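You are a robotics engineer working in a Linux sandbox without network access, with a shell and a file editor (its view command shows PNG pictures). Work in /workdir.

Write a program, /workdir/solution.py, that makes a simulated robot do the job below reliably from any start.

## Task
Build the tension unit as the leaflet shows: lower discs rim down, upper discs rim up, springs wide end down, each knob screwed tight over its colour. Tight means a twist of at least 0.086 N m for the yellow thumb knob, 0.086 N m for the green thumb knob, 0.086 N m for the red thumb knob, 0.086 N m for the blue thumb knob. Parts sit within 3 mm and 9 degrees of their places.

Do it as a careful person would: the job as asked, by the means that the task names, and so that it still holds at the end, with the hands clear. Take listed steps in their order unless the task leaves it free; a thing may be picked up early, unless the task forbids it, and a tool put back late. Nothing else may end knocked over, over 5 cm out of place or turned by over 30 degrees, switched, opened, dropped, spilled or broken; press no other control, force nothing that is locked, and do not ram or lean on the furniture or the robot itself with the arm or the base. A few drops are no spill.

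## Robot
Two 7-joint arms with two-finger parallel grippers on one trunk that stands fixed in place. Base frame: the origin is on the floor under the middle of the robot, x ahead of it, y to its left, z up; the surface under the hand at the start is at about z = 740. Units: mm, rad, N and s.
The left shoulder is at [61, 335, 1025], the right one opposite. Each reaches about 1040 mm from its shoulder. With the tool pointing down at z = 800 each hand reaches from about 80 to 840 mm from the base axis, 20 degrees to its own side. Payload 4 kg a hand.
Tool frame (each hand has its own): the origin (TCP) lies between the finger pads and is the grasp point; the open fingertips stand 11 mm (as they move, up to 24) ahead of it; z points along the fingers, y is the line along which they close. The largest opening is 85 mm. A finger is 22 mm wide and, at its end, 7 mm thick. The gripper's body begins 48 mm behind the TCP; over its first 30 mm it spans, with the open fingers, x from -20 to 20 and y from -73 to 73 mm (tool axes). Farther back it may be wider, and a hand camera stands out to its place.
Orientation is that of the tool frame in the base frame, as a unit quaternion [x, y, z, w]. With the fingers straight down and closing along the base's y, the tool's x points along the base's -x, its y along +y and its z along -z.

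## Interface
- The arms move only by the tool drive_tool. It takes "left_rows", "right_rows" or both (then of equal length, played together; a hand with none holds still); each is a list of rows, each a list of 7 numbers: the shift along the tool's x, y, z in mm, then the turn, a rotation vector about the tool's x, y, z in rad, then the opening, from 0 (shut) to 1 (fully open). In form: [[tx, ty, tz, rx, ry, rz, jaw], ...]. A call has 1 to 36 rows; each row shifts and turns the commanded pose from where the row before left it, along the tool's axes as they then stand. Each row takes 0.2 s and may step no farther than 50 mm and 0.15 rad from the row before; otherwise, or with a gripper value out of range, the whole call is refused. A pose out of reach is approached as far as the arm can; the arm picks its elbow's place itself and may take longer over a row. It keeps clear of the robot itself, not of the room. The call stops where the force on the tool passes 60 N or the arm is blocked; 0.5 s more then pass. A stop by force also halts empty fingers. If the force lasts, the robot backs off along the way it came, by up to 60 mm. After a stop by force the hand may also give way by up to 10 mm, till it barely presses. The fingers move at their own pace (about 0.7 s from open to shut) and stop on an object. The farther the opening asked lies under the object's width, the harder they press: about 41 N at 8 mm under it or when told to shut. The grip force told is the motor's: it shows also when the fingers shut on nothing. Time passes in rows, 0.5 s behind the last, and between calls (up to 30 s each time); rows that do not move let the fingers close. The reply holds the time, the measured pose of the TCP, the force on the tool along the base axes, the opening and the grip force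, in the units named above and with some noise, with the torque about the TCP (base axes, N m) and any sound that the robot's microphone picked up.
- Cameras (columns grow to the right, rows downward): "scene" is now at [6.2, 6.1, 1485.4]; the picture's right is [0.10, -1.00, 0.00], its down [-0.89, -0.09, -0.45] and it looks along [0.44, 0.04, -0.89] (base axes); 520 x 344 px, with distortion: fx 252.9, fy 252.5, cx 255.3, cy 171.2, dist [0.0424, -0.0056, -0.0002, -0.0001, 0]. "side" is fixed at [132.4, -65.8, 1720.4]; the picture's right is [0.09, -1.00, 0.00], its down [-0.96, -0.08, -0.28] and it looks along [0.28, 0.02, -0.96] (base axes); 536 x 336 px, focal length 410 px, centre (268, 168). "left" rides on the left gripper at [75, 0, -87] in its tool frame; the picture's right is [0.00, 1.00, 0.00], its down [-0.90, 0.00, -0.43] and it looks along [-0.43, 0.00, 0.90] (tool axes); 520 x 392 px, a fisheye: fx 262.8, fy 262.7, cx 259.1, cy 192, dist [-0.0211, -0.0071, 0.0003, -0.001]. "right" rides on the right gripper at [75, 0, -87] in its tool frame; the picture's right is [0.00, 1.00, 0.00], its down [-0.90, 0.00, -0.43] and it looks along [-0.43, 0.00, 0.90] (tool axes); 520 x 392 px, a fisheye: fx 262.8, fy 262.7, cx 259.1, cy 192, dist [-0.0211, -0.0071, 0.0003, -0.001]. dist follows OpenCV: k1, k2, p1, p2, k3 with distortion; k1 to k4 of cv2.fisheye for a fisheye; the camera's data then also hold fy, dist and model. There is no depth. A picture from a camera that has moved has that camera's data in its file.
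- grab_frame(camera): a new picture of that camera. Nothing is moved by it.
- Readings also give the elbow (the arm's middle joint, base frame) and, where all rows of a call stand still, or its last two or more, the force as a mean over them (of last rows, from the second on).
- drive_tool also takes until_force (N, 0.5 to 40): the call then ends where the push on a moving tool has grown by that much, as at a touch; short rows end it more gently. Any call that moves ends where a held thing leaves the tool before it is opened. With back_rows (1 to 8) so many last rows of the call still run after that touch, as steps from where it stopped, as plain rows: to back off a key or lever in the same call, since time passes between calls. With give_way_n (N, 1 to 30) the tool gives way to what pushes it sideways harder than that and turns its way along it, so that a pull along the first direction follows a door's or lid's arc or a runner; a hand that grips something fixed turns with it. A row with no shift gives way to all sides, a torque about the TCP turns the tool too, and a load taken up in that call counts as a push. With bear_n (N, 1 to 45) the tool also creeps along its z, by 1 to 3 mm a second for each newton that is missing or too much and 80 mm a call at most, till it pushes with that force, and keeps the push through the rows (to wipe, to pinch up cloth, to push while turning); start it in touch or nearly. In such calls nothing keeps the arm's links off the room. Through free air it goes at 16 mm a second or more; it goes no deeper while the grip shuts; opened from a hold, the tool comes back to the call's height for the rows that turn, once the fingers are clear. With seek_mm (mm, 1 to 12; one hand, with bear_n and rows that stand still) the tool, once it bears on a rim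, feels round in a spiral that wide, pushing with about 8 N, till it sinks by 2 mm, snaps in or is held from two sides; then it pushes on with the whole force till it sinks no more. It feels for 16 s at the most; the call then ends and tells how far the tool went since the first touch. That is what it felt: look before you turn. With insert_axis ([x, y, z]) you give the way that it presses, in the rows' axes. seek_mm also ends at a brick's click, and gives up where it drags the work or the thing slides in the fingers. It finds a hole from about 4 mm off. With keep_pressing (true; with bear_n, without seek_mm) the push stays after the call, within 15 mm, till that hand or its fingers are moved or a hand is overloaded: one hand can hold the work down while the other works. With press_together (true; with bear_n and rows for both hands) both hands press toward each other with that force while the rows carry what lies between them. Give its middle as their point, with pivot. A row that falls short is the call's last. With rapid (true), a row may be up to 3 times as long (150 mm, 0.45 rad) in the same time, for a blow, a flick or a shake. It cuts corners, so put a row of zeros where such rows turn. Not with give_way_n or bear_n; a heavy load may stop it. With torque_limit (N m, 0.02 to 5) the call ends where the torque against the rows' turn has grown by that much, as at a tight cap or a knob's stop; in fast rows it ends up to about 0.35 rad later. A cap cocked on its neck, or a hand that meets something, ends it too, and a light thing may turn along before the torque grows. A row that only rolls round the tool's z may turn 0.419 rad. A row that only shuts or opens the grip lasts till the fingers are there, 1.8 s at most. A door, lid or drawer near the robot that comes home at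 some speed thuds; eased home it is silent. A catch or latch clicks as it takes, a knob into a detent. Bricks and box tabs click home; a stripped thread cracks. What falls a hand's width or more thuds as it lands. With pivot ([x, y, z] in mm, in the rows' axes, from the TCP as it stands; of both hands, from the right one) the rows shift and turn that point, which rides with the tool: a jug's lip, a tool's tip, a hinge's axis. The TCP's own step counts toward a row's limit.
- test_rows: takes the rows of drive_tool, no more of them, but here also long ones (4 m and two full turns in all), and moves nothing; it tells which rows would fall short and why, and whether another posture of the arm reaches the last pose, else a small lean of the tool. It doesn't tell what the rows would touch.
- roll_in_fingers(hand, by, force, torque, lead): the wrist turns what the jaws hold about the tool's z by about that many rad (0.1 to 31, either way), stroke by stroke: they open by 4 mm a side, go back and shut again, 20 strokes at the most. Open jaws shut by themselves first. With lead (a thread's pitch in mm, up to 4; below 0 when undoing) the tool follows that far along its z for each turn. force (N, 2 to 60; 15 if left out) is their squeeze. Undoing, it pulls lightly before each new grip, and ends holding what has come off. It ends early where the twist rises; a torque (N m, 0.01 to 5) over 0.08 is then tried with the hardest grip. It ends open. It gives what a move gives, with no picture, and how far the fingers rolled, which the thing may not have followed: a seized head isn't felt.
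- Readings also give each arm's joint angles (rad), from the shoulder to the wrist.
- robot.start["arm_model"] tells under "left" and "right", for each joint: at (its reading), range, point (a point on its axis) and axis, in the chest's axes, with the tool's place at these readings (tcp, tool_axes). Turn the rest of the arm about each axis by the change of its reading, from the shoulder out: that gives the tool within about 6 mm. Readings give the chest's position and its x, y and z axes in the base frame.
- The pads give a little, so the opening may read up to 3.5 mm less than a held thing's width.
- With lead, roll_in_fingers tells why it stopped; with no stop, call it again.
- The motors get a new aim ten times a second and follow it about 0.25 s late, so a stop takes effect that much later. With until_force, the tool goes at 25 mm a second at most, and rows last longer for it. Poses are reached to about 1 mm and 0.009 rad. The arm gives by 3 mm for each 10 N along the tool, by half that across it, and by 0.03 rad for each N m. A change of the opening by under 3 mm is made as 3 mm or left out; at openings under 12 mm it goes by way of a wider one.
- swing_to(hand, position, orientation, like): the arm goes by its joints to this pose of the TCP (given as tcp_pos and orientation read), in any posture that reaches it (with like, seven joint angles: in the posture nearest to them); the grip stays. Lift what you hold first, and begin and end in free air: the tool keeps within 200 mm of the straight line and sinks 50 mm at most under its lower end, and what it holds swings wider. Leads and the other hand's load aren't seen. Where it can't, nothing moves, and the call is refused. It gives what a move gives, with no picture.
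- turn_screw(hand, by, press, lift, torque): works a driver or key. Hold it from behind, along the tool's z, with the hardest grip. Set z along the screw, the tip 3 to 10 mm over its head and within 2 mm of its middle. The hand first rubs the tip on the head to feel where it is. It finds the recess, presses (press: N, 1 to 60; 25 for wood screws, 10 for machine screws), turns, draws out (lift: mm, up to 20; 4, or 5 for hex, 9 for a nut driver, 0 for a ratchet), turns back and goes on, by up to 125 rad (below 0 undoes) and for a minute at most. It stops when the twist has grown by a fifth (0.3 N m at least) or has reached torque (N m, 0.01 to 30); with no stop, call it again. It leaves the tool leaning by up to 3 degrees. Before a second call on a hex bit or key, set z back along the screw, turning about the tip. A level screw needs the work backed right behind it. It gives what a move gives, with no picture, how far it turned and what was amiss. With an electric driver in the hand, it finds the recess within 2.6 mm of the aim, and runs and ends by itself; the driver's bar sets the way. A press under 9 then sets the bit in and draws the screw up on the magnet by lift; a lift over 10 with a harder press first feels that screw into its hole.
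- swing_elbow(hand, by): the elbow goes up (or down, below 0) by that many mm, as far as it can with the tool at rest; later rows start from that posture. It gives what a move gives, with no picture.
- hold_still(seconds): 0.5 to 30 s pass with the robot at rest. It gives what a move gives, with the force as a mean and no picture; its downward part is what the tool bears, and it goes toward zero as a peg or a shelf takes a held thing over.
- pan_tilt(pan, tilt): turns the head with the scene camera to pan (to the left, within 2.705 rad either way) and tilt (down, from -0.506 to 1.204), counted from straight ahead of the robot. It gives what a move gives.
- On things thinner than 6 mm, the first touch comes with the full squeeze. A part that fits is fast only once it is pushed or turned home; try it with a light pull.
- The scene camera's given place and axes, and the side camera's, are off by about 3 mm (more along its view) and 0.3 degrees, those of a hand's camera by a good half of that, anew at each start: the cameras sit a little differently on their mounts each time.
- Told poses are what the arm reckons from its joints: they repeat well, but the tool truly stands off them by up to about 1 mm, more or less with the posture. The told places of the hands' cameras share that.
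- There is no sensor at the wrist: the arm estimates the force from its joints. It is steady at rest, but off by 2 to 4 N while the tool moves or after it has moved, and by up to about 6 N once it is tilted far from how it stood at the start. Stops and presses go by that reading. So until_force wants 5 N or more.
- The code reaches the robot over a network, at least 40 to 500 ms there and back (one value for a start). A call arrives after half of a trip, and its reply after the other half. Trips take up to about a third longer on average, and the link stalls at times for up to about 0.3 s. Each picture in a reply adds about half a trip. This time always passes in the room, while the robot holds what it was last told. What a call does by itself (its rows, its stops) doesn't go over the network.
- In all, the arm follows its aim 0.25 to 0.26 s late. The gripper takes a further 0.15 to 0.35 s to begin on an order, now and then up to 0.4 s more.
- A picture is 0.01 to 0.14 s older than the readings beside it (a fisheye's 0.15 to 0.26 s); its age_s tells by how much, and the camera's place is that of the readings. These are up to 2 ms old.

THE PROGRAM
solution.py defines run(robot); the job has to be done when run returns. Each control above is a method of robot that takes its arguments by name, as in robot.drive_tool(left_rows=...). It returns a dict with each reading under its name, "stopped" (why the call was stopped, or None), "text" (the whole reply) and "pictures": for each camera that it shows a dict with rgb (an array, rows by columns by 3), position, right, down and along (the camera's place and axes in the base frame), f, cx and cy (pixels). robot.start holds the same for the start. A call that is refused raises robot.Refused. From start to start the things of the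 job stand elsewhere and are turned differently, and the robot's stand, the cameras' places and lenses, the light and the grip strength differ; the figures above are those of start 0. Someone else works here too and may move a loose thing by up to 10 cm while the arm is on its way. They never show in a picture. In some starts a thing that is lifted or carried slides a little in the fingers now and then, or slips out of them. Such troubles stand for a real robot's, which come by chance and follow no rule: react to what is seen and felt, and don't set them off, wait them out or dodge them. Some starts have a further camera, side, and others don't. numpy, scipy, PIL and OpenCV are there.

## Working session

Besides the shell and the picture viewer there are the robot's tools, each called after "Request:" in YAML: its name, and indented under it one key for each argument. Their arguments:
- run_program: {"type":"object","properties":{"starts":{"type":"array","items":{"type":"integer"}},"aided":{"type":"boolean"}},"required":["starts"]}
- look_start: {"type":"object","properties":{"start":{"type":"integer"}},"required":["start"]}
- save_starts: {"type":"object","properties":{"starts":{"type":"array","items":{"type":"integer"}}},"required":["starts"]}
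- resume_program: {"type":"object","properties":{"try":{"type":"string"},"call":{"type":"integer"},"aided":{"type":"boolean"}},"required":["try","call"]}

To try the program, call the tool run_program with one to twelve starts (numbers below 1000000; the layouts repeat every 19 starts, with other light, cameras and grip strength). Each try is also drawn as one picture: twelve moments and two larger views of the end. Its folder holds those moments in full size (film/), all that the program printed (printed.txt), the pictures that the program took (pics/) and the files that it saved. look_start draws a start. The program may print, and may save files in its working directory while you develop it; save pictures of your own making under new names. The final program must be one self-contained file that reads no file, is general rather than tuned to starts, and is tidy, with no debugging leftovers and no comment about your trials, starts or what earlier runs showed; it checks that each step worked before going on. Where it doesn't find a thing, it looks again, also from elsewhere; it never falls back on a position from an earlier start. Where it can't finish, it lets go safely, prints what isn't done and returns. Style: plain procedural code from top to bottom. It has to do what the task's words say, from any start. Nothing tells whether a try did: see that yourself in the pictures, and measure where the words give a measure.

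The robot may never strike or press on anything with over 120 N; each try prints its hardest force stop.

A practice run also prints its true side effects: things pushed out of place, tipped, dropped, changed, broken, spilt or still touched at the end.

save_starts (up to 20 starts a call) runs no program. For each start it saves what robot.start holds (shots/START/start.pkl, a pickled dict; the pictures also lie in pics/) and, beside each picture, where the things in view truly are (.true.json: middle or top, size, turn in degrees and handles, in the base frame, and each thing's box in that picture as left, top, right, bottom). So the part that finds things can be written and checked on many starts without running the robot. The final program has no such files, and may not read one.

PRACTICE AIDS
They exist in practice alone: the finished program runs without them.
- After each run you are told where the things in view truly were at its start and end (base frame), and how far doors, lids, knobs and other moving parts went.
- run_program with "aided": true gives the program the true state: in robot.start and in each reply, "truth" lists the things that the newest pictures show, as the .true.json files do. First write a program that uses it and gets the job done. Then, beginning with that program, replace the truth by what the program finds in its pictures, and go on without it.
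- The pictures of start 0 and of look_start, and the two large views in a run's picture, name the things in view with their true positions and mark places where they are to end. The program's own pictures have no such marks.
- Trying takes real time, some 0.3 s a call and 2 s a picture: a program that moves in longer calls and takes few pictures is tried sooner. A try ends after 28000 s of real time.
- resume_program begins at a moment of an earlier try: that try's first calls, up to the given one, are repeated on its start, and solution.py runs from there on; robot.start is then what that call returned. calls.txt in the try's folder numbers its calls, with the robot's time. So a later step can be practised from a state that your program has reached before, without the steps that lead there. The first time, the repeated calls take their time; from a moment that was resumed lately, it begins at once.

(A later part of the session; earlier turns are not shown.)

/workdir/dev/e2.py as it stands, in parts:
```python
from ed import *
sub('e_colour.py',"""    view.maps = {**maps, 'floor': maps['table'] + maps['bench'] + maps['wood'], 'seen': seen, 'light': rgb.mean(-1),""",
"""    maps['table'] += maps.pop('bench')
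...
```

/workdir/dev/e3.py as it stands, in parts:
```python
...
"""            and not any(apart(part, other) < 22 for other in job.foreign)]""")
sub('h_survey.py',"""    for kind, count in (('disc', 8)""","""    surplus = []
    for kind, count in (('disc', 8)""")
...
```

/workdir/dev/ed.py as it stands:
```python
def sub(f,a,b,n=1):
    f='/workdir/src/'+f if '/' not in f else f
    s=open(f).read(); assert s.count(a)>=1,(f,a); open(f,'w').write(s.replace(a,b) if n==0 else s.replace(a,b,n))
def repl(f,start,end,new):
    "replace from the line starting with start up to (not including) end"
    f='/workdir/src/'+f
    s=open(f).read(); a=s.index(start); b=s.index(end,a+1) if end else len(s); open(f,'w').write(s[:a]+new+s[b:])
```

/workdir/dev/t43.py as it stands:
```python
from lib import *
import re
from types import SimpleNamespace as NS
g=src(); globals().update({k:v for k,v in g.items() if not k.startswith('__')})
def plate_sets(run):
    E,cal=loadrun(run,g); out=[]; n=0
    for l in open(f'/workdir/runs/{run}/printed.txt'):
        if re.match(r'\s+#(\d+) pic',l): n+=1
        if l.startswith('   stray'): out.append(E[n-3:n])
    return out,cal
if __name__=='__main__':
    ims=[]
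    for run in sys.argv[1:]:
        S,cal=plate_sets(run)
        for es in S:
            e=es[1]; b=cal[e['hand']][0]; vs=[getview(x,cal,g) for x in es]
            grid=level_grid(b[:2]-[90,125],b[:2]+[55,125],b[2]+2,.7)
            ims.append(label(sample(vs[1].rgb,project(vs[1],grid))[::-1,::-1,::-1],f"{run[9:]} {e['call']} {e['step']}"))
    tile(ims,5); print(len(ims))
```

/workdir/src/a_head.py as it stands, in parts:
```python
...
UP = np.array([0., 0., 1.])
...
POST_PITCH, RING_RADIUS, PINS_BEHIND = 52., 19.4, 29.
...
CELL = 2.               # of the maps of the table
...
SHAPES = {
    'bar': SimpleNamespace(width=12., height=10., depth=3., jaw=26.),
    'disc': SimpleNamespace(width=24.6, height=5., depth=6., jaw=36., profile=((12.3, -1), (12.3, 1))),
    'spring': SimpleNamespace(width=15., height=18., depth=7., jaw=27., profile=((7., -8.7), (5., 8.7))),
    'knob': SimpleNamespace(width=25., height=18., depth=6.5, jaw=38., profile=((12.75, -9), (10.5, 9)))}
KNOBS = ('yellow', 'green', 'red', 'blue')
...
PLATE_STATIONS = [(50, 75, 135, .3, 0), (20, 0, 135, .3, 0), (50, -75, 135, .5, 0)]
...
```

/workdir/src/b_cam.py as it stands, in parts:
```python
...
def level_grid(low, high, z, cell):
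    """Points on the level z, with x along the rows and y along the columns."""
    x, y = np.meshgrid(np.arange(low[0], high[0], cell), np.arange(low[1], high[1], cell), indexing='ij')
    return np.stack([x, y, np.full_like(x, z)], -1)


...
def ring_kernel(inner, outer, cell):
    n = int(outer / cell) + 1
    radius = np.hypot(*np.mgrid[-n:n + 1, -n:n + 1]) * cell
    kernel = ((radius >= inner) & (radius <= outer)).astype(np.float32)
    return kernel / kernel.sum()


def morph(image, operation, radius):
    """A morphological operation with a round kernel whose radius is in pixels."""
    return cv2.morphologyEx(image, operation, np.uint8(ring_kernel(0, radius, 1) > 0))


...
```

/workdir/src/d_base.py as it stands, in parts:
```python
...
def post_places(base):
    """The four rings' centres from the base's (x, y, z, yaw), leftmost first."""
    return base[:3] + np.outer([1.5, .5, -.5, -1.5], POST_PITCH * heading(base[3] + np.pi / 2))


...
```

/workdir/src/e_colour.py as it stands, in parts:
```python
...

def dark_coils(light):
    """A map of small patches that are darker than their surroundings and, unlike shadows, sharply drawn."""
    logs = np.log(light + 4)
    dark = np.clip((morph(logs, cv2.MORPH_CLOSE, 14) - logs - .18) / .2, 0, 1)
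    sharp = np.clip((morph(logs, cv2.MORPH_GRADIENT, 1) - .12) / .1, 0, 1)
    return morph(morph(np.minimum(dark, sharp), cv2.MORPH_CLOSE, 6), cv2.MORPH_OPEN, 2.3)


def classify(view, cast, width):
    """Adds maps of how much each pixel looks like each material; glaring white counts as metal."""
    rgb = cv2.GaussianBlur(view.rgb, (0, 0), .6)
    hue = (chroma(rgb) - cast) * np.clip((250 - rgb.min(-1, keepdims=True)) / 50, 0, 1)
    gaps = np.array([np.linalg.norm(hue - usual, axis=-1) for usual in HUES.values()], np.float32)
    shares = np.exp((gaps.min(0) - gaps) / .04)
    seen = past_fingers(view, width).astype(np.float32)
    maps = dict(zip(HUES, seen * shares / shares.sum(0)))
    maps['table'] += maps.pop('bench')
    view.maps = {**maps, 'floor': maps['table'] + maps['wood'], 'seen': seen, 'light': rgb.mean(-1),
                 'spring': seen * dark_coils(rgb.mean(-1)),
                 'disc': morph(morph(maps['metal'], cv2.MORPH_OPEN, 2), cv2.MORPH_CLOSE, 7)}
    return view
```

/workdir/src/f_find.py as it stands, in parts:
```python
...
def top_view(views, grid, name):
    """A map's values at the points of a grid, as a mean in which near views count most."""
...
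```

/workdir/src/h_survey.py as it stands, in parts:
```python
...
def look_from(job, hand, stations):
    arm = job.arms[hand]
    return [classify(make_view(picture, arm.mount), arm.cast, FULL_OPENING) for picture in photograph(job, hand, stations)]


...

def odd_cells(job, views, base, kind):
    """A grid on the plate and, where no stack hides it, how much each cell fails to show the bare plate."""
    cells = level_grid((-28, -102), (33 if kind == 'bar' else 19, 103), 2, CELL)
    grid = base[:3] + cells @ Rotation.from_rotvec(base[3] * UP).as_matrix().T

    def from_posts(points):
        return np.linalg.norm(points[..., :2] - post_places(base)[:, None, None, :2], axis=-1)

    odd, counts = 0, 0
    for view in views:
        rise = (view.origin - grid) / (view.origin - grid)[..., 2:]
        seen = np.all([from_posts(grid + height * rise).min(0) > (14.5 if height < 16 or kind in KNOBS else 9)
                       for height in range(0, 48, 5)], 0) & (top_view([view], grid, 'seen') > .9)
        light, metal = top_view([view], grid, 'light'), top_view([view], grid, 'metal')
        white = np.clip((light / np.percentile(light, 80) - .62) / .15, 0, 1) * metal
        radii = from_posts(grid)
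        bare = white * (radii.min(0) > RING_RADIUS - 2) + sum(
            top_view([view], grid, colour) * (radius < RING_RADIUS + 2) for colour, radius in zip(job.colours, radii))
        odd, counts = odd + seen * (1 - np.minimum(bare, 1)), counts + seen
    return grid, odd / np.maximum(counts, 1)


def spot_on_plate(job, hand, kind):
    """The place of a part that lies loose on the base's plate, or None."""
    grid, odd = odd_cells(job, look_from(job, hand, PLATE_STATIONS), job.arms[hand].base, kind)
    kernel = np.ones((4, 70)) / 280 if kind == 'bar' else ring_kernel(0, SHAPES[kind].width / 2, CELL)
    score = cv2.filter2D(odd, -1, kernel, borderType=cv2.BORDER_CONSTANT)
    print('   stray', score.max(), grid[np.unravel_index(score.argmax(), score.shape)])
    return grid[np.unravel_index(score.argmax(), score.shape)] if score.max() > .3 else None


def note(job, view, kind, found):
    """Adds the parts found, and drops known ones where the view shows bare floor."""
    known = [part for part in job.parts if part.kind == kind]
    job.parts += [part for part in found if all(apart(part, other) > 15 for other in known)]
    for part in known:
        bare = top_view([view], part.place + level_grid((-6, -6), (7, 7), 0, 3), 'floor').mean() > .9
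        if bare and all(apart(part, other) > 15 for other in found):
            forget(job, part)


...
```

```bash
cd /workdir; cat src/i_plan.py src/j_act.py src/k_main.py; cat dev/harness.py dev/sc1.py; cat mk.sh
```

```text
# ---------------------------------------------------------------- choosing how to take and bring a part

def obstacles(job, part=None, post=None):
    """Heights of what is in the way, bare and with a margin, leaving out a part or a post."""
    small, tall = job.relief.copy(), job.tall.copy()
    if part is not None:
        offsets = job.grid[..., :2] - part.place[:2]
        if part.kind == 'bar':
            along = heading(part.yaw)[:2]
            offsets = offsets - np.clip(offsets @ along, -BAR_LENGTH / 2, BAR_LENGTH / 2)[..., None] * along
        small[(np.linalg.norm(offsets, axis=-1) < SHAPES[part.kind].width / 2 + 7) & (small > TRAY)] = 0
    if post is not None:
        tall[np.linalg.norm(job.grid[..., :2] - post[:2], axis=-1) < 14] = PLATE
    heights = np.maximum(small, tall).astype(np.float32)
    return np.array([heights, cv2.dilate(heights, np.uint8(ring_kernel(0, 9, CELL) > 0))])


def crowding(job, heights, pose, width):
    """How deep the gripper would reach into obstacles and, counting less, into their margins."""
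    points = pose[:3] + gripper_points(width) @ tool_axes(pose).T
    depths = job.table + heights[(slice(None), *cells_of(job, points))] - points[:, 2]
    return np.clip(depths, 0, 25).sum(1) @ [1, .15]


def way_with_load(job, hand, kind, goal, front=0):
    """Poses that bring a held part low over the table to above a goal, at last from that far in front of it."""
    start, gate = job.arms[hand].pose, shifted(goal, -front * heading(job.base[3]))
    way = [start, shifted(start, [min(gate[0] - start[0], 0), 0, 0]), gate]
    heights = np.clip(obstacles(job)[1] + 14, 42, HOVER)
    load = np.outer(np.linspace(-.5, .5, 11), [BAR_LENGTH * (kind == 'bar'), 0, 0]) + TIP * UP
    points = np.r_[gripper_points(SHAPES[kind].width), load]
    level = 0
    for pose in np.concatenate([np.linspace(a, b, 30) for a, b in zip(way, way[1:])]):
        offsets = points @ tool_axes(pose).T
        level = max(level, job.table + (heights[cells_of(job, pose[:3] + offsets)] - offsets[:, 2]).max())
    way = [at_height(pose, level) for pose in way] + [over(job, gate), over(job, goal)] * (front > 0)
    return [within_reach(hand, pose) for pose in way]


def suits_arm(job, hand, pose):
    """Whether, with the elbow up, a steep hand's wrist bends its usual way and is clear of the robot and the leaflets."""
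    fingers, span = tool_axes(pose)[:, 2], stretch(hand, pose)
    wrist = pose[:3] - WRIST * fingers
    dip = (np.arccos((span ** 2 + FOREARM ** 2 - UPPER_ARM ** 2) / (2 * span * FOREARM))
           - np.arcsin((wrist[2] - SHOULDER[hand][2]) / span))
    outward = fingers @ heading(azimuth(hand, wrist))
    along, under = outward * np.cos(dip) - fingers[2] * np.sin(dip), -outward * np.sin(dip) - fingers[2] * np.cos(dip)
    return span > 400 and 230 < wrist[0] < job.base[0] + 30 and -.2 < along < .85 and under > -.1


def usable_poses(job, hand, point, yaw, pitch):
    """The pose with that yaw, as a list that is empty where the arm cannot take it."""
    roll = (SIDE[hand] * (yaw - azimuth(hand, point))) % (2 * np.pi)
    pose = make_pose(point, wrist_yaw(hand, point, roll), pitch)
    usable = .1 < roll < 5.6 and 250 < stretch(hand, pose) <= REACH
    return [pose] if usable and (abs(pitch) <= STEEP or (1 < roll < 4.4 and suits_arm(job, hand, pose))) else []


def all_yaws(hand, point):
    return wrist_yaw(hand, point, np.arange(.12, 5.6, .13))


def seat_of(job, hand, step):
    """Where the middle of a step's part is let go, as this arm finds it."""
    base = job.arms[hand].base
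    place = base[:3] + PINS_BEHIND * heading(base[3]) if step.kind == 'bar' else post_places(base)[step.post]
    return place + (step.height - PLATE) * UP


def delivery(job, hand, heights, step, offset, pitch):
    """The best (cost, pose) that brings a part, held at an offset in the tool, to its seat with that pitch."""
    seat = seat_of(job, hand, step)
    if abs(pitch) > step.most_pitch:
        return np.inf, None
    yaws = job.arms[hand].base[3] + np.array([-.5, .5]) * np.pi if step.kind == 'bar' else all_yaws(hand, seat)
    options = [(np.inf, None)]
    for yaw in yaws:
        for pose in usable_poses(job, hand, seat, yaw, pitch):
            pose = shifted(pose, -tool_axes(pose) @ offset)
            if stretch(hand, shifted(pose, step.drop * UP)) <= REACH + 6:
                cost = crowding(job, heights, pose, SHAPES[step.kind].width + 9) * (step.kind != 'bar')
                options.append((cost + 1.5 * abs(pose[3] - azimuth(hand, seat)), pose))
    return min(options, key=lambda option: option[0])


def grasps(job, hand, part, up):
    """All ways to take a part whose vector up should be upright: (pose, the pitch that makes it so)."""
    tilt, toward = np.arccos(np.clip(up[2], -1, 1)), np.arctan2(up[1], up[0])
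    if 0 < tilt < np.pi:
        sides = [(toward, -tilt), (toward + np.pi, tilt)]
    elif part.kind == 'bar':
        sides = [(part.yaw, 0), (part.yaw + np.pi, 0)]
    else:
        sides = [(yaw, -tilt) for yaw in all_yaws(hand, part.place)]
    pitches = np.arange(-.4, .81, .05) if tilt else np.outer([0, .04, .08, .14, .2, .3, .4], [1, -1]).ravel()[1:]
    floor = job.table + TRAY * (part.wood > .4 and abs(up[2]) == 1) + .5
    for yaw, aligned in sides:
        for pitch in pitches:
            for pose in usable_poses(job, hand, part.place, yaw, pitch):
                pose = shifted(pose, (SHAPES[part.kind].depth - TIP) * tool_axes(pose)[:, 2])
                yield shifted(pose, max(floor - lowest(pose), 0) * UP), (pitch - aligned + np.pi) % (2 * np.pi) - np.pi


def plan_grasps(job, hand, part, step, up):
    """Ways to take a part, best first. Where none brings it to its seat, it is to be set down on the way."""
    near_part, near_seat = obstacles(job, part=part), obstacles(job, post=seat_of(job, hand, step))
    askew = part.kind == 'disc' and abs(up[2]) < 1
    plans, deliveries = [], {}
    for pose, pitch in grasps(job, hand, part, up * np.sign(up[2]) if askew else up):
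        offset = (part.place - pose[:3]) @ tool_axes(pose)
        if round(pitch, 3) not in deliveries:
            deliveries[round(pitch, 3)] = delivery(job, hand, near_seat, step, offset, pitch)
        cost, goal = deliveries[round(pitch, 3)]
        direct = goal is not None and not askew
        if not direct:
            unturned = abs(pitch - np.clip(pitch, *SET_DOWN_PITCH))
            cost = 60 + 100 * unturned
            if part.kind == 'disc' and unturned > 1.2:
                cost, pitch = 260, pose[4:] @ heading(pose[3])[:2]
        cost += crowding(job, near_part, pose, SHAPES[part.kind].jaw) * (1 if direct else 3)
        cost += 1.5 * abs(pose[3] - azimuth(hand, pose))
        cost += sum(20 * angle + 10 * angle ** 2 for angle in (np.linalg.norm(pose[4:]), direct * abs(pitch)))
        cost += 30 * sum(np.linalg.norm((pose - missed) * [1, 1, 1, 20, 20, 20]) < 10 for missed in job.missed)
        plans.append(SimpleNamespace(cost=cost, pose=pose, pitch=pitch, offset=offset, direct=direct))
    return sorted(plans, key=lambda plan: plan.cost)


def choose_hand(job, part, step):
    """The hand that would do best with a part if it stood upright, and the pose in which it would take it."""
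    options = [(plans[0].cost + 4 * (hand != job.hand) + .02 * stretch(hand, plans[0].pose), hand, plans[0].pose)
               for hand in HANDS for plans in [plan_grasps(job, hand, part, step, UP)] if plans]
    print('   hands', [(round(float(c), 1), h) for c, h, p in options])
    return min(options, key=lambda option: option[0])[1:] if options else (None, None)


def free_places(job, hand, kind, seat):
    """Bare spots before the base, with their costs, that this hand reaches and so does the one nearer to a seat."""
    room = cv2.distanceTransform(np.uint8((obstacles(job)[0] == 0) & job.top), cv2.DIST_L2, 3) * CELL
    if kind == 'bar':
        room = cv2.erode(room, np.ones((1, int(BAR_LENGTH / CELL))))
    cost = np.linalg.norm(job.grid - (job.base[:3] - [110, 0, PLATE]), axis=-1) / 10 - 2 * np.minimum(room, 55)
    for name in (hand, min(HANDS, key=lambda name: np.linalg.norm(seat - SHOULDER[name]))):
        cost += np.maximum(np.linalg.norm(job.grid[..., :2] - SHOULDER[name][:2], axis=-1) - 660, 0)
    cost, places = cost[::12, ::12].ravel(), job.grid[::12, ::12].reshape(-1, 3)
    return [(cost[index], places[index]) for index in np.argsort(cost)[:16]]


def plan_set_down(job, hand, kind, step, plan):
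    """The pose in which to let a held part go on a bare spot, as nearly upright as the hand can turn it, and the spot."""
    heights, shape, options = obstacles(job), SHAPES[kind], []
    for cost, place in free_places(job, hand, kind, seat_of(job, hand, step)):
        for pitch in np.clip(plan.pitch, *SET_DOWN_PITCH) * np.array([1, .92, .84, .3]):
            askew = abs(plan.pitch - pitch)
            rest = abs(np.cos(askew)) * shape.height / 2 + abs(np.sin(askew)) * shape.width / 2
            for yaw in ([-np.pi / 2, np.pi / 2] if kind == 'bar' else all_yaws(hand, place)):
                for pose in usable_poses(job, hand, place + rest * UP, yaw, pitch):
                    pose = shifted(pose, -tool_axes(pose) @ plan.offset)
                    pose = shifted(pose, max(job.table + 1 - lowest(pose), 0) * UP)
                    options.append((cost + 100 * askew + 3 * crowding(job, heights, pose, shape.jaw)
                                    + abs(pose[3] - azimuth(hand, place)), pose, place))
    print('   set down', min(options, key=lambda option: option[0]))
    return min(options, key=lambda option: option[0])[1:]


# ---------------------------------------------------------------- handling parts

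def inspect(job, hand, part, pose):
    """Looks at a part from two places and measures it; returns whether it is there as expected."""
    shape = SHAPES[part.kind]
    hover = over(job, pose)
    heights = obstacles(job)
    forward, sideways = heading(hover[3]), heading(hover[3] + np.pi / 2)
    asides = [shifted(hover, by) for by in (65 * forward, 60 * sideways, -60 * sideways)]
    costs = [crowding(job, heights, shifted(pose, -30 * UP), shape.jaw) + max(stretch(hand, pose) - REACH, 0)
             + max(pose[0] - job.base[0] - 20, 0) / 5 + 3 * index for index, pose in enumerate(asides)]
    views = []
    for pose in (asides[np.argmin(costs)], hover):
        travel(job, hand, pose, jaw=shape.jaw, rest=1)
        views.append(look(job, hand))
        found = spot(job, views[-1:], part.kind, part.place[:2] - 140, part.place[:2] + 140)
        nearest = min(found, key=lambda other: apart(part, other), default=None)
        print('   near', None if nearest is None else (nearest.place - part.place, round(float(nearest.score), 2)))
        if nearest is None or apart(part, nearest) > 15:
            forget(job, part)
            note(job, views[-1], part.kind, found)
            return False
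    part.place, part.wood = nearest.place, nearest.wood
    map_floor(job, views, part.place, 120)
    if part.kind == 'bar':
        part.yaw = nearest.yaw
    if (measure_bar if part.kind == 'bar' else measure_round)(views, part, job.table):
        return True
    job.doubts.append(part.place)
    return False


def holds(job, hand, kind):
    return job.arms[hand].jaw == 0 and abs(opening(job, hand) - SHAPES[kind].width + 1) < 4.5


def lower_gently(job, hand, goal, force):
    """Lowers the hand until it is at the goal or touches something; returns how far it stays above."""
    for _ in range(3):
        before = job.arms[hand].pose[2]
        if move(job, hand, goal, step=5, until_force=force) or before - job.arms[hand].pose[2] < 2.5:
            break
    return measured(job, hand)[0][2] - goal[2]


def pick_up(job, hand, part, plan):
    """Takes a part; returns whether the fingers hold it."""
    near = shifted(plan.pose, max(job.table + 32 - lowest(plan.pose), part.place[2] + 16 - lowest(plan.pose)) * UP)
    if not move(job, hand, *way_to(job, hand, plan.pose), near, jaw=SHAPES[part.kind].jaw):
        return False
    if not move(job, hand, plan.pose, step=5, until_force=12):
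        short = job.arms[hand].pose[2] - plan.pose[2]
        if short > 3:
            return False
        move(job, hand, shifted(plan.pose, (short + 1) * UP))
    plan.offset = (part.place - job.arms[hand].pose[:3]) @ tool_axes(plan.pose)
    set_jaw(job, hand, 0)
    return holds(job, hand, part.kind)


def let_go(job, hand, kind):
    set_jaw(job, hand, SHAPES[kind].width + 8)


def set_down(job, hand, part, step, plan):
    """Puts a held part on a bare spot, from where it is taken anew."""
    goal, place = plan_set_down(job, hand, part.kind, step, plan)
    move(job, hand, *way_with_load(job, hand, part.kind, goal), shifted(goal, 20 * UP))
    if opening(job, hand) > 4:
        lower_gently(job, hand, goal, 8)
    set_jaw(job, hand, max(opening(job, hand), SHAPES[part.kind].width) + 14)
    part.place, part.axis, part.yaw, part.wood = place + 8 * UP, None, np.pi / 2, 0
    job.relief[np.linalg.norm(job.grid - place, axis=-1) < 15] = 25


def feel_for_hole(job, hand):
    """Lets the robot feel round until the held part sinks onto the post, then sets the tool straight again."""
    pose = job.arms[hand].pose
    drive(job, hand, [[0] * 6] * 2, bear_n=8, seek_mm=5, insert_axis=[float(v) for v in -tool_axes(pose)[2]])
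    move(job, hand, np.r_[job.arms[hand].pose[:3], pose[3:]])


def thread_on(job, hand, step, goal):
    """Lowers a held bar, disc or spring over its pins or post; returns whether it went down."""
    if lower_gently(job, hand, goal, 8) < step.drop - 14:
        return True
    if step.kind == 'bar':
        for along in (2, -2, 4, -4, 6, -6):
            aim = shifted(goal, along * heading(goal[3]))
            move(job, hand, shifted(job.arms[hand].pose, 4 * UP), at_height(aim, job.arms[hand].pose[2] + 4))
            if not holds(job, hand, 'bar'):
                return False
            if lower_gently(job, hand, aim, 8) < step.drop - 14:
                return True
        return False
    feel_for_hole(job, hand)
    return job.arms[hand].pose[2] - goal[2] < step.drop - 14


def roll_to(job, hand, joint, lead=0., **options):
    """Rolls the wrist to that angle, following a thread's lead."""
    count = int(abs(joint - last_joint(job, hand)) / .41) + 1
    angle = (joint - last_joint(job, hand)) / count
    drive(job, hand, [[0, 0, lead * angle / (2 * np.pi), 0, 0, angle]] * count, **options)


def start_thread(job, hand, goal):
    """Turns a held knob onto its post; returns whether a light pull shows that the thread has caught."""
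    arm = job.arms[hand]
    for attempt in range(3):
        move(job, hand, np.r_[goal[:2], goal[2] + 5, arm.pose[3], goal[4:]])
        roll_to(job, hand, -2.4)
        lower_gently(job, hand, shifted(arm.pose, -13 * UP), 8)
        if attempt or arm.pose[2] > goal[2] + 2:
            feel_for_hole(job, hand)
        drive(job, hand, [[0, 0, 1.5, 0, 0, 0]])
        roll_to(job, hand, 2.4, THREAD_PITCH, torque_limit=.4)
        seated, level = arm.pose, measured(job, hand)[0][2]
        drive(job, hand, [[*(2 * UP @ arm.axes), 0, 0, 0]] * 3)
        if not holds(job, hand, 'knob'):
            return False
        if measured(job, hand)[0][2] - level < 2:
            move(job, hand, at_height(seated, level))
            return True
    return False


def screw_on(job, hand, goal):
    """Starts a held knob and turns it until the twist has twice risen to the tight one; returns whether it started."""
    if not start_thread(job, hand, goal):
        return False
    level, turns, stops = measured(job, hand)[0][2], 0, 0
    let_go(job, hand, 'knob')
    if job.hook(job, hand, 'screw'): return True
    while turns < 2 * THREAD_TURNS and stops < 2:
        roll_to(job, hand, 0)
        move(job, hand, np.r_[goal[:2], level - THREAD_PITCH * min(turns, THREAD_TURNS), job.arms[hand].pose[3], goal[4:]])
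        job.reading = job.robot.roll_in_fingers(hand=hand, by=4 * np.pi, lead=THREAD_PITCH, torque=TWIST)
        assume_commanded(job, hand, *measured(job, hand))
        rolled = float(job.reading['fingers rolled'])
        turns += rolled / (2 * np.pi)
        stops = 0 if not job.reading['stopped'] else stops + 1 if rolled < 1 else 1
        print('   turns', turns, stops)
    if stops < 2 or turns < THREAD_TURNS / 2:
        raise Failed('the knob does not run down its thread')
    return True


def bring_home(job, hand, step, plan):
    """Carries a held part to its seat and fits it; returns whether that worked."""
    heights = obstacles(job, post=seat_of(job, hand, step))
    goal = delivery(job, hand, heights, step, plan.offset, plan.pitch)[1]
    if goal is None or not plan.direct:
        return False
    way = way_with_load(job, hand, step.kind, goal, 62 + PINS_BEHIND * (step.kind == 'bar'))
    if not move(job, hand, *way, shifted(goal, step.drop * UP)) or not holds(job, hand, step.kind):
        return False
    job.hook(job, hand, 'over')
    if step.kind in KNOBS:
        return screw_on(job, hand, goal)
    if not thread_on(job, hand, step, goal) or not holds(job, hand, step.kind):
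        return False
    let_go(job, hand, step.kind)
    return True


# ---------------------------------------------------------------- lost parts

def clear_plate(job, hand, step):
    """Takes a part that lies loose on the plate to the table; returns whether there was one."""
    place = spot_on_plate(job, hand, step.kind)
    if place is None:
        return False
    shape, heights, options = SHAPES[step.kind], obstacles(job), []
    for yaw in (job.base[3] + np.array([-.5, .5]) * np.pi if step.kind == 'bar' else all_yaws(hand, place)):
        for along in (0, -3, 3, -6, 6, -9, 9):
            for pose in usable_poses(job, hand, place + along * heading(yaw) + (TIP - 1) * UP, yaw, 0):
                cost = sum(crowding(job, heights[[0, 0]], pose, width) for width in (shape.jaw, shape.width - 4))
                options.append((cost * (step.kind != 'bar') + 2 * abs(along) + abs(pose[3] - azimuth(hand, place)), pose))
    cost, goal = min(options, key=lambda option: option[0])
    print('   clear', goal, cost)
    if cost > 40:
        return False
    travel(job, hand, goal, jaw=shape.jaw)
    if lower_gently(job, hand, goal, 7) > 1:
        move(job, hand, shifted(job.arms[hand].pose, 2 * UP))
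    set_jaw(job, hand, 0)
    if opening(job, hand) > 4:
        part = SimpleNamespace(kind=step.kind, place=place)
        set_down(job, hand, part, step, SimpleNamespace(pitch=0, offset=(TIP - shape.height / 2) * UP))
        job.parts.append(part)
    else:
        set_jaw(job, hand, shape.jaw)
    return True


def pinch_at_seat(job, hand, step):
    """Shuts the fingers round a post at the level of a step's part; returns whether the part is there."""
    offset = (TIP + step.feel - step.height) * UP
    goal = delivery(job, hand, obstacles(job, post=seat_of(job, hand, step)), step, offset, 0)[1]
    if goal is None:
        return False
    travel(job, hand, goal, jaw=SHAPES[step.kind].jaw)
    if lower_gently(job, hand, goal, 7) > 2:
        return False
    set_jaw(job, hand, 0)
    return holds(job, hand, step.kind) and opening(job, hand) > SHAPES[step.kind].width - 5


def recover(job, hand, step):
    """Looks for a part that has left the fingers; returns whether it had fallen onto its post and is now fitted."""
    lost_at, known = job.arms[hand].pose[:3], list(job.parts)
    ahead, toward = min(lost_at[0] - job.base[0], -40), SIDE[hand] * (lost_at[1] - job.base[1])
    search(job, hand, step.kind, [(ahead, toward + by, 200, .3, 0) for by in (40, -40)])
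    if step.kind != 'bar' and np.linalg.norm((lost_at - seat_of(job, hand, step))[:2]) < 30:
        fitted = pinch_at_seat(job, hand, step) and (step.kind not in KNOBS or screw_on(job, hand, job.arms[hand].pose))
        let_go(job, hand, step.kind)
        if fitted:
            return True
    for _ in range(3):
        if any(all(part is not other for other in known) for part in job.parts) or not clear_plate(job, hand, step):
            break
    return False


# ---------------------------------------------------------------- the job

def make_steps(colours):
    """The leaflet's steps. A part is let go with its middle at height, after a slow way down of drop;
    fingertips at the level feel find it on its post."""
    def at_posts(name, kind, **values):
        return [SimpleNamespace(name=f'{name} at {colour}', kind=kind or colour, post=post, **values)
                for post, colour in enumerate(colours)]

    return ([SimpleNamespace(name='eyelet bar', kind='bar', height=33.5, drop=22, most_pitch=STEEP, sense=1)]
            + at_posts('lower disc', 'disc', height=38, drop=37, feel=30.5, most_pitch=STEEP, sense=1)
            + at_posts('upper disc', 'disc', height=46, drop=29, feel=39.5, most_pitch=STEEP, sense=-1)
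            + at_posts('spring', 'spring', height=54, drop=28, feel=45, most_pitch=STEEP, sense=1)
            + at_posts('knob', None, height=72, drop=10, feel=65.5, most_pitch=.09, sense=1))


def doubts(job, part):
    """How often a part at this place could not be measured or taken."""
    return sum(np.linalg.norm(place[:2] - part.place[:2]) < 12 for place in job.doubts)


def next_part(job, step):
    """The known part that suits a step best; where there is none, the table is searched again."""
    def suits(part):
        return part.axis is None or part.kind != 'disc' or part.axis[2] * step.sense > -1

    for hand in (job.hand, 'left' if job.hand == 'right' else 'right'):
        if not any(part.kind == step.kind and doubts(job, part) != 2 for part in job.parts):
            search(job, hand, step.kind, WIDE_STATIONS[hand])
    if not any(part.kind == step.kind for part in job.parts):
        clear_plate(job, job.hand, step)
    alike = [part for part in job.parts if part.kind == step.kind]
    if not alike:
        raise Failed('the part is not found')
    return min(alike, key=lambda part: (doubts(job, part) + 2.5 * (not suits(part)), abs(part.place[1] - job.base[1])))


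def do_step(job, step):
    for _ in range(24):
        part = next_part(job, step)
        hand, pose = choose_hand(job, part, step)
        if hand is None:
            forget(job, part)
            continue
        change_to(job, hand)
        if not inspect(job, hand, part, pose) or (part.kind == 'disc' and next_part(job, step) is not part):
            continue
        plans = plan_grasps(job, hand, part, step, part.axis * step.sense)
        if not plans:
            continue
        plan = plans[0]
        print('   plan', plan)
        if pick_up(job, hand, part, plan):
            job.hook(job, hand, 'picked', step)
            if bring_home(job, hand, step, plan):
                forget(job, part)
                return
            if holds(job, hand, part.kind):
                set_down(job, hand, part, step, plan)
            else:
                print('LOST', job.arms[hand].pose)
                job.hook(job, hand, 'lost')
                forget(job, part)
                if recover(job, hand, step):
                    return
        else:
            print('MISSED')
            job.doubts.append(part.place)
            job.missed.append(plan.pose)
            set_jaw(job, hand, SHAPES[part.kind].jaw)
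    raise Failed('it did not work in many attempts')


def run(robot):
    job = SimpleNamespace(robot=robot, reading=robot.start, table=NOMINAL_TABLE, hand=None, arms={}, parts=[], foreign=[], doubts=[], missed=[])
    job.hook = getattr(robot, 'hook')
    for hand in HANDS:
        job.arms[hand] = SimpleNamespace(jaw=FULL_OPENING)
        assume_commanded(job, hand, *measured(job, hand))
    try:
        survey(job)
        for step in make_steps(job.colours):
            print('STEP', step.name)
            do_step(job, step)
        print('ALL DONE')
    except Failed as trouble:
        print('Not done:', trouble)
    for hand in HANDS:
        park(job, hand)


# ---- dev harness
import time as _time
DEV = {}
np.set_printoptions(suppress=True, precision=2, linewidth=200)
class _Spy:
    def __init__(s, robot):
        s._r = robot; s.start = robot.start; s.Refused = robot.Refused; s.n = 0; s.truth = []; s.drop = None
    def hook(s, job, hand, tag, step=None):
        if tag == 'picked':
            s.drop = DEV['drop'](job, hand, step) if 'drop' in DEV else None; s.arm = job.arms[hand]
        if tag == 'screw': return DEV.get('noscrew')
    def __getattr__(s, name):
        f = getattr(s._r, name)
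        def call(**kw):
            if s.drop is not None and name == 'drive_tool':
                key = [k for k in kw if 'rows' in k][0]; rows = kw[key]; p, a, path = s.arm.place, s.arm.axes, []
                for x in rows: p, a = p + a @ x[:3], a @ Rotation.from_rotvec(x[3:6]).as_matrix(); path.append(p)
                k = int(s.drop * len(rows)) if s.drop < 1 else int(np.argmax(np.linalg.norm((np.array(path) - p)[:, :2], axis=1) < s.drop)); s.drop = None
                rows = [list(x) for x in (rows + [[0] * 7] * 3)[:k + 3]]
                for x in rows[k:]: x[6] = .5
                print('   DROP at row', k, 'of', len(kw[key])); f(**{key: rows}); r = f(**{key: [[0] * 7]}); r['stopped'] = 'dropped'; s.n += 2
            else: r = f(**kw); s.n += 1
            if 'truth' in r: s.truth = r['truth']
            if name == 'grab_frame':
                print('   #%d pic %s t=%s' % (s.n, kw['camera'], r.get('t'))); return r
            h = kw.get('hand') or ('left' if 'left_rows' in kw else 'right')
            extra = [l for l in r['text'].split('\n') if not l.startswith(('t:', 'left', 'right', 'chest', 'head', 'truth'))]
            if h + '_tcp_pos' not in r: print('   #%d' % s.n, name, r['text']); return r
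            R = Rotation.from_quat(r[h + '_orientation']).as_matrix()
            print('   #%d t=%.1f %s %s n=%d %s' % (s.n, r['t'], name[:5], h[0], len(kw.get(h + '_rows', [])), {k: v for k, v in kw.items() if 'rows' not in k and k != 'hand'} or ''),
                  r[h + '_tcp_pos'], 'yaw %.3f z(%.3f %.3f)' % (np.arctan2(-R[0, 1], R[1, 1]), R[0, 2], R[1, 2]), 'op', r[h + '_opening'], 'g', r[h + '_grip_force'],
                  'F', r[h + '_wrist_force'], 'Tz', r[h + '_ft_torque'][2], 'q', np.array(r[h + '_joint angles'][2:]), [e[:110] for e in extra] or '')
            return r
        return call
_run = run
def run(robot):
    try: _run(_Spy(robot))
    except Exception:
        import traceback; print('CRASH', traceback.format_exc())
    print('cpu', round(_time.process_time(), 1)); print(('.' * 100 + '\n') * DEV.get('dots', 0))

# scenario: forced drops
_rng = None; _count = {}
def _drop(job, hand, step):
    _count[step.name] = _count.get(step.name, 0) + 1
    if _count[step.name] > 1 or _rng.random() > {'bar': .6, 'disc': .4, 'spring': .6}.get(step.kind, .6): return None
    return float(_rng.choice([40, 40, 5])) if _rng.random() < .7 else float(_rng.uniform(.15, .6))
DEV.update(drop=_drop, noscrew=True)
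_run1 = run
def run(robot):
    global _rng
    _rng = np.random.default_rng(int(robot.start['pictures']['scene']['rgb'].sum())); _run1(robot)
#!/bin/bash
cd /workdir; cat src/*.py dev/harness.py "$@" > solution.py; python -m pyflakes solution.py 2>/dev/null; python -c "import ast;ast.parse(open('solution.py').read())"; wc -l solution.py
```

```bash
cd /workdir/dev; cat t46.py; cat lib.py; cat ed.py; python t46.py 017_start14 017_start16 017_start17 017_start18
```

```text
from t43 import *
ims=[]
for run in sys.argv[1:]:
    S,cal=plate_sets(run); job=NS(colours=list(KNOBS))
    for es in S:
        e=es[1]; b=cal[e['hand']][0]; vs=[getview(x,cal,g) for x in es]
        kind='bar' if 'bar' in e['step'] else 'disc' if 'disc' in e['step'] else 'spring' if 'spring' in e['step'] else e['step'].split()[-1]
        g['look_from']=lambda *a:vs; job.arms={e['hand']:NS(base=b)}
        print(run[9:],e['call'],kind,end=''); spot_on_plate(job,e['hand'],kind)
        grid,odd=odd_cells(job,vs,b,kind); fine=cv2.resize(grid,None,fx=4,fy=4)
        ims.append(np.vstack([label(sample(vs[1].rgb,project(vs[1],fine))[::-1,::-1,::-1],f"{run[9:]} {e['call']} {e['step']}"),np.repeat(cv2.resize(odd*255,None,fx=4,fy=4)[::-1,::-1,None],3,2)]))
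tile(ims,5)
import sys,json,glob,pickle,time,os
import numpy as np, cv2
np.set_printoptions(suppress=True,precision=2,linewidth=200)
def src(*names):
    g={}
    for n in sorted(glob.glob('/workdir/src/*.py')):
        if not names or os.path.basename(n)[0] in names: exec(compile(open(n).read(),n,'exec'),g)
    return g
def loadpic(f):
    p=json.load(open(f[:-4]+'.json')); p['rgb']=cv2.imread(f)[...,::-1].copy(); return p
def pics(run):
    "number -> (camera, picture)"
    return {int(os.path.basename(f).split('_')[0]):(os.path.basename(f).split('_')[1][:-4],f) for f in sorted(glob.glob(f'/workdir/runs/{run}/pics/*.png')) if not os.path.basename(f).startswith('000')}
def tile(ims,n,path='/workdir/v/a.png',width=1760):
    ims=[np.clip(i,0,255).astype(np.uint8) for i in ims]; ims=[cv2.cvtColor(i,cv2.COLOR_GRAY2BGR) if i.ndim==2 else i for i in ims]
    H=max(i.shape[0] for i in ims);W=max(i.shape[1] for i in ims)
    ims=[cv2.copyMakeBorder(i,0,H-i.shape[0]+2,0,W-i.shape[1]+2,0) for i in ims]
    while len(ims)%n: ims.append(ims[0]*0)
    im=np.vstack([np.hstack(ims[i:i+n]) for i in range(0,len(ims),n)])
    k=width/im.shape[1]; cv2.imwrite(path,cv2.resize(im,None,fx=k,fy=k,interpolation=cv2.INTER_CUBIC if k>1 else cv2.INTER_AREA))
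def label(im,t):
    im=np.ascontiguousarray(np.clip(im,0,255).astype(np.uint8)); cv2.putText(im,str(t),(3,14),0,.45,(0,255,255),1); return im
def load014(s,g):
    "list of (entry, view) with calibrated views"
    P=pics(f'014_start{s}'); L=json.load(open(f'/workdir/runs/014_start{s}/log.json')); out=[]; bases={}
    for h in ('left','right'):
        ps=[loadpic(P[n][1]) for n in P if P[n][0]==h]
        c=[l for l in L if l['tag']=='cal' and l['hand']==h][0]
        b,m=g['fit_base'](ps[:8],np.array(c['base'])); bases[h]=b
        es=[dict(tag='cal',hand=h,jaw=85,thing=None)]*5+[l for l in L if l['tag']!='cal' and l['hand']==h]
        assert len(es)==len(ps)
        out+=[(e,g['make_view'](p,m)) for e,p in zip(es,ps)]
    return out,bases
import re
def loadrun(run,g):
    "entries: dict(step, call, hand, op, file, tag) in order, and per-hand (base, mount, cast)"
    P=pics(run); order=sorted(P); E=[]; step='survey'; op={'left':85,'right':85}; tag=None; cal={}
    for l in open(f'/workdir/runs/{run}/printed.txt'):
        if l.startswith('STEP'): step=l[5:].strip()
        if l.startswith('   hook'): tag=l.split()[1]
        m=re.match(r'\s+#(\d+) t=\S+ \S+ ([lr]) .* op (\S+)',l)
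        if m: op[{'l':'left','r':'right'}[m[2]]]=float(m[3]); tag=None
        m=re.match(r'\s+#(\d+) pic (\S+)',l)
        if m:
            n=order[len(E)]; assert P[n][0]==m[2],(n,l)
            E.append(dict(step=step,call=int(m[1]),hand=m[2],op=op.get(m[2]),file=P[n][1],tag=tag))
    f=f'/workdir/dev/cal_{run}.pkl'
    if os.path.exists(f): return E,pickle.load(open(f,'rb'))
    for h in ('left','right'):
        ps=[loadpic(e['file']) for e in E if e['step']=='survey' and e['hand']==h]
        ms=sorted((g['spot_base'](g['make_view'](p)) for p in ps[:4]),key=lambda m:-m[0])
        b,m=g['fit_base'](ps,np.median([b for _,b in ms[:3]],0))
        cal[h]=(b,m,g['colour_cast']([g['make_view'](p,m) for p in ps],b))
    pickle.dump(cal,open(f,'wb'))
    return E,cal
def getview(e,cal,g):
    b,m,c=cal[e['hand']]
    return g['classify'](g['make_view'](loadpic(e['file']),m),c,e['op'])
def crop(v,g,p,r=22,n=200,img=None):
    px=g['project'](v,p); size=r*v.focal[0]/np.linalg.norm(p-v.origin); st=np.linspace(-size,size,n)
    return g['sample'](v.rgb if img is None else img,np.stack(np.meshgrid(st,st),-1)+px)
def sub(f,a,b,n=1):
    f='/workdir/src/'+f if '/' not in f else f
    s=open(f).read(); assert s.count(a)>=1,(f,a); open(f,'w').write(s.replace(a,b) if n==0 else s.replace(a,b,n))
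def repl(f,start,end,new):
    "replace from the line starting with start up to (not including) end"
    f='/workdir/src/'+f
    s=open(f).read(); a=s.index(start); b=s.index(end,a+1) if end else len(s); open(f,'w').write(s[:a]+new+s[b:])
14 50 bar   stray 0.08427407447071301 [482.4  165.8  770.85]
14 62 bar   stray 0.09076530426031067 [482.4  165.8  770.85]
14 73 bar   stray 0.08687648617085957 [482.4  165.8  770.85]
14 107 disc   stray 0.1944067790785284 [482.39 149.8  770.85]
14 153 disc   stray 0.3605429077734718 [448.39 151.8  770.85]
14 167 disc   stray 0.3702803509445102 [448.39 151.8  770.85]
16 41 bar   stray 0.09071938406143869 [452.9  216.77 770.44]
16 51 bar   stray 0.09690106677867118 [452.97 164.77 770.44]
16 62 bar   stray 0.08928905338758514 [452.96 166.77 770.44]
16 141 disc   stray 0.1692908588997838 [478.87 242.8  770.44]
17 88 disc   stray 0.31655104605378004 [533.3  150.67 770.36]
17 101 disc   stray 0.23076445522731595 [533.28 200.67 770.36]
18 41 bar   stray 0.10788490314568791 [532.76  65.16 770.17]
18 51 bar   stray 0.1097190640157177 [502.76  65.21 770.17]
18 61 bar   stray 0.10652657264754885 [502.84 115.21 770.17]
18 165 disc   stray 0.3039868436096301 [528.88 141.17 770.17]
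18 220 spring   stray 0.4853384649832075 [530.81  99.17 770.17]
18 232 spring   stray 0.45602178574047453 [528.7   31.17 770.17]
18 247 spring   stray 0.161206632782431 [524.7   27.18 770.17]
18 302 spring   stray 0.16694454977064874 [526.9  153.17 770.17]
18 334 yellow   stray 0.10562279427042201 [519.27 144.01 769.83]
18 344 yellow   stray 0.09779377056541969 [519.27 144.01 769.83]
18 354 yellow   stray 0.09590103902481101 [509.27 144.04 769.83]
18 489 red   stray 0.10545795911000495 [515.13  92.02 769.83]
```

View /workdir/v/a.png

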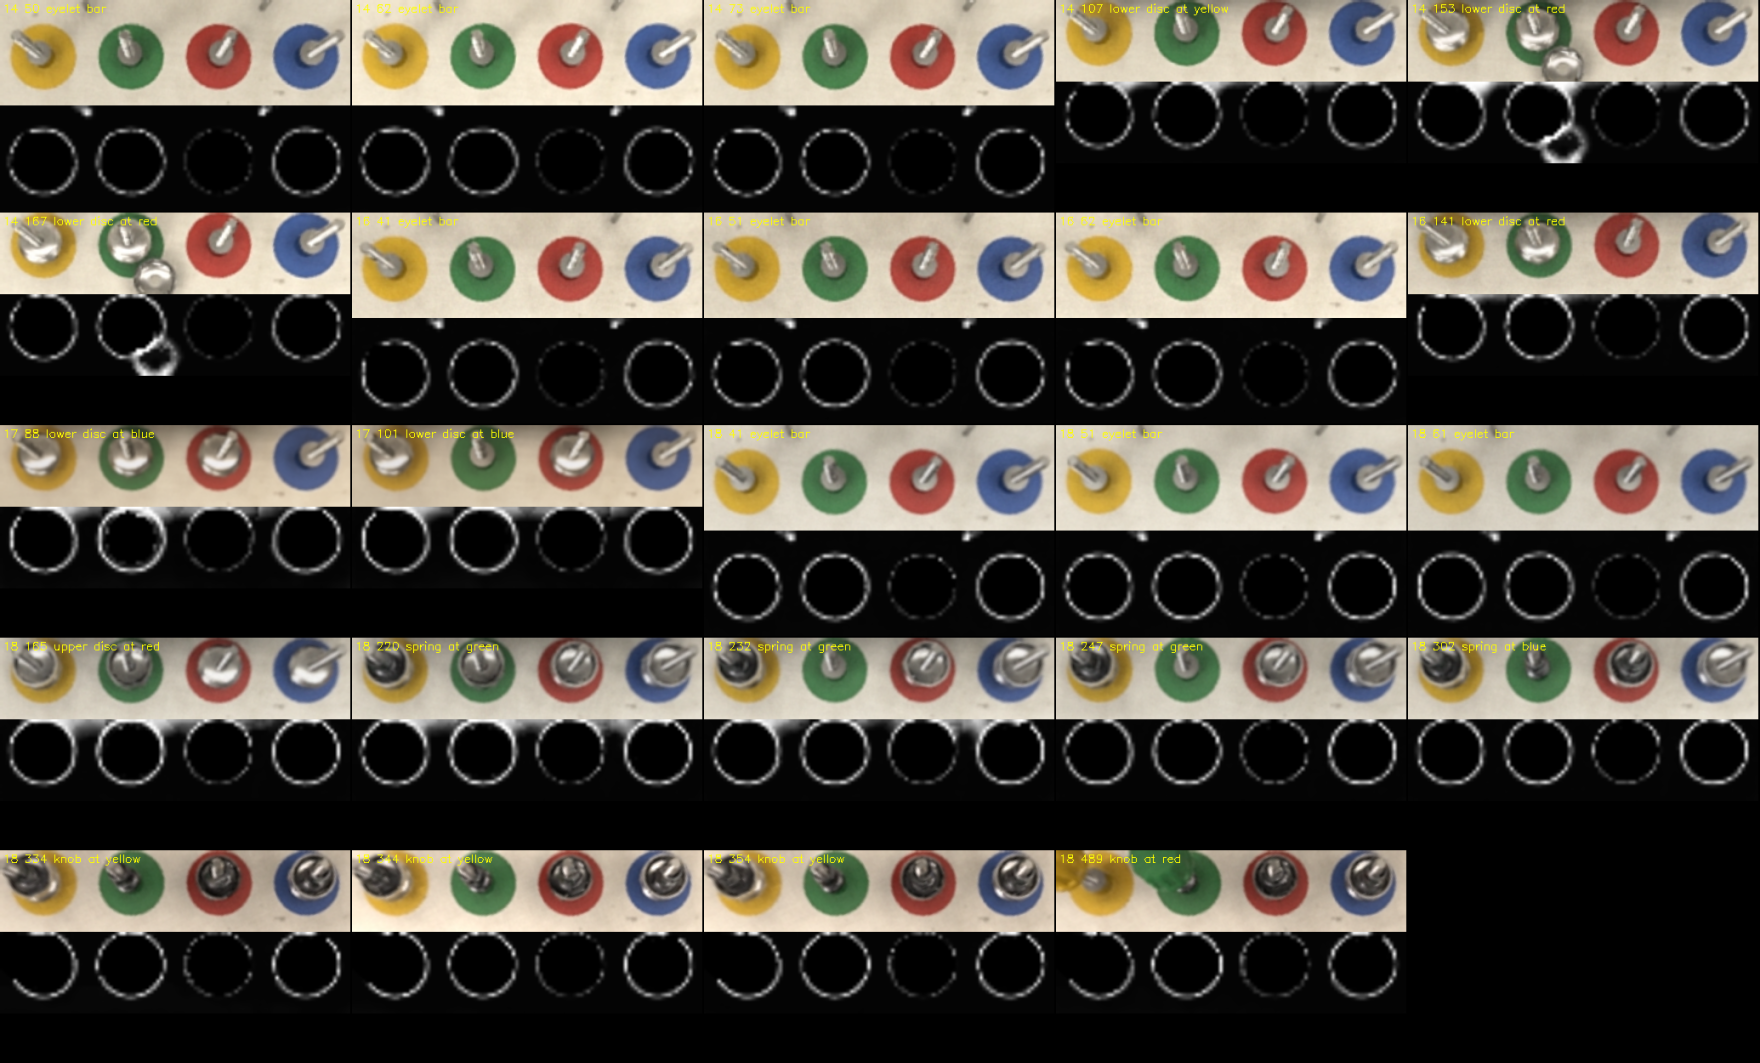

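```bash
cd /workdir/dev; cat > e4.py <<'EOF'
from ed import *
repl('e_colour.py','def dark_coils','def classify','''def sharpness(light):
    """A map of sharp edges, which shadows do not have."""
    return np.clip((morph(np.log(light + 4), cv2.MORPH_GRADIENT, 1) - .12) / .1, 0, 1)


def dark_coils(light):
    """A map of small, sharply drawn patches that are darker than their surroundings."""
    logs = np.log(light + 4)
    dark = np.clip((morph(logs, cv2.MORPH_CLOSE, 14) - logs - .18) / .2, 0, 1)
    return morph(morph(np.minimum(dark, sharpness(light)), cv2.MORPH_CLOSE, 6), cv2.MORPH_OPEN, 2.3)


''')
sub('e_colour.py',"""                 'spring': seen * dark_coils(rgb.mean(-1)),""","""                 'sharp': sharpness(rgb.mean(-1)), 'spring': seen * dark_coils(rgb.mean(-1)),""")
repl('h_survey.py','def odd_cells','def note','''def odd_cells(job, views, base, kind):
    """A grid on the plate and, where no stack hides it, how much each cell fails to show the bare plate."""
    cells = level_grid((-28, -102), (33 if kind == 'bar' else 19, 103), 2, CELL)
    grid = base[:3] + cells @ Rotation.from_rotvec(base[3] * UP).as_matrix().T

    def from_posts(points):
        return np.linalg.norm(points[..., :2] - post_places(base)[:, None, None, :2], axis=-1)

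    odd, counts, radii = 0, 0, from_posts(grid)
    for view in views:
        rise = (view.origin - grid) / (view.origin - grid)[..., 2:]
        seen = np.all([from_posts(grid + height * rise).min(0) > (15 if height < 16 or kind in KNOBS else 10)
                       for height in range(0, 48, 5)], 0)
        seen &= (top_view([view], grid, 'seen') > .9) & (abs(radii.min(0) - RING_RADIUS) > 2.5)
        rings = sum(top_view([view], grid, colour) * (radius < RING_RADIUS) for colour, radius in zip(job.colours, radii))
        white = (top_view([view], grid, 'metal') + top_view([view], grid, 'wood')) * (radii.min(0) > RING_RADIUS)
        odd = odd + seen * np.maximum(1 - rings - white, top_view([view], grid, 'sharp'))
        counts = counts + seen
    return grid, odd / np.maximum(counts, 1)


def spot_on_plate(job, hand, kind):
    """The place of a part that lies loose on the base's plate, or None."""
    grid, odd = odd_cells(job, look_from(job, hand, PLATE_STATIONS), job.arms[hand].base, kind)
    kernel = np.ones((4, 70)) / 280 if kind == 'bar' else ring_kernel(0, SHAPES[kind].width / 2, CELL)
    score = cv2.filter2D(odd, -1, kernel, borderType=cv2.BORDER_CONSTANT)
    print('   stray', score.max(), grid[np.unravel_index(score.argmax(), score.shape)])
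    return grid[np.unravel_index(score.argmax(), score.shape)] if score.max() > .3 else None


''')
EOF
python e4.py; python t46.py 017_start14 017_start16 017_start17 017_start18
```

```text
14 50 bar   stray 0.06941267092313085 [496.39 145.8  770.85]
14 62 bar   stray 0.0706226220886622 [496.39 143.8  770.85]
14 73 bar   stray 0.06873028015806561 [496.39 143.8  770.85]
14 107 disc   stray 0.018121105847094456 [446.39  45.8  770.85]
14 153 disc   stray 0.3486983721085793 [446.39 149.8  770.85]
14 167 disc   stray 0.3654039548507975 [446.39 149.8  770.85]
16 41 bar   stray 0.07072922858365235 [496.92 198.82 770.44]
16 51 bar   stray 0.07218538094311952 [496.92 198.82 770.44]
16 62 bar   stray 0.06875102306228308 [496.93 194.82 770.44]
16 141 disc   stray 0.017376364724851875 [447.   138.76 770.44]
17 88 disc   stray 0.038458128964632195 [531.3  152.67 770.36]
17 101 disc   stray 0.028272127692032925 [497.35  46.65 770.36]
18 41 bar   stray 0.06841583079880191 [546.79  83.14 770.17]
18 51 bar   stray 0.06530365614841381 [546.8   91.14 770.17]
18 61 bar   stray 0.06642171008334982 [546.79  83.14 770.17]
18 165 disc   stray 0.019499037962507456 [496.65  -4.78 770.17]
18 220 spring   stray 0.03025754542679133 [494.64  -8.78 770.17]
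18 232 spring   stray 0.04063802294322363 [494.64  -8.78 770.17]
18 247 spring   stray 0.038663473668120445 [494.64  -8.78 770.17]
18 302 spring   stray 0.030970867231403656 [494.64  -8.78 770.17]
18 334 yellow   stray 0.02355641284471594 [497.12  90.07 769.83]
18 344 yellow   stray 0.022812800003048642 [496.86  -3.93 769.83]
18 354 yellow   stray 0.017432181927242843 [496.86  -3.93 769.83]
18 489 red   stray 0.022678755648471393 [496.86  -3.93 769.83]
```

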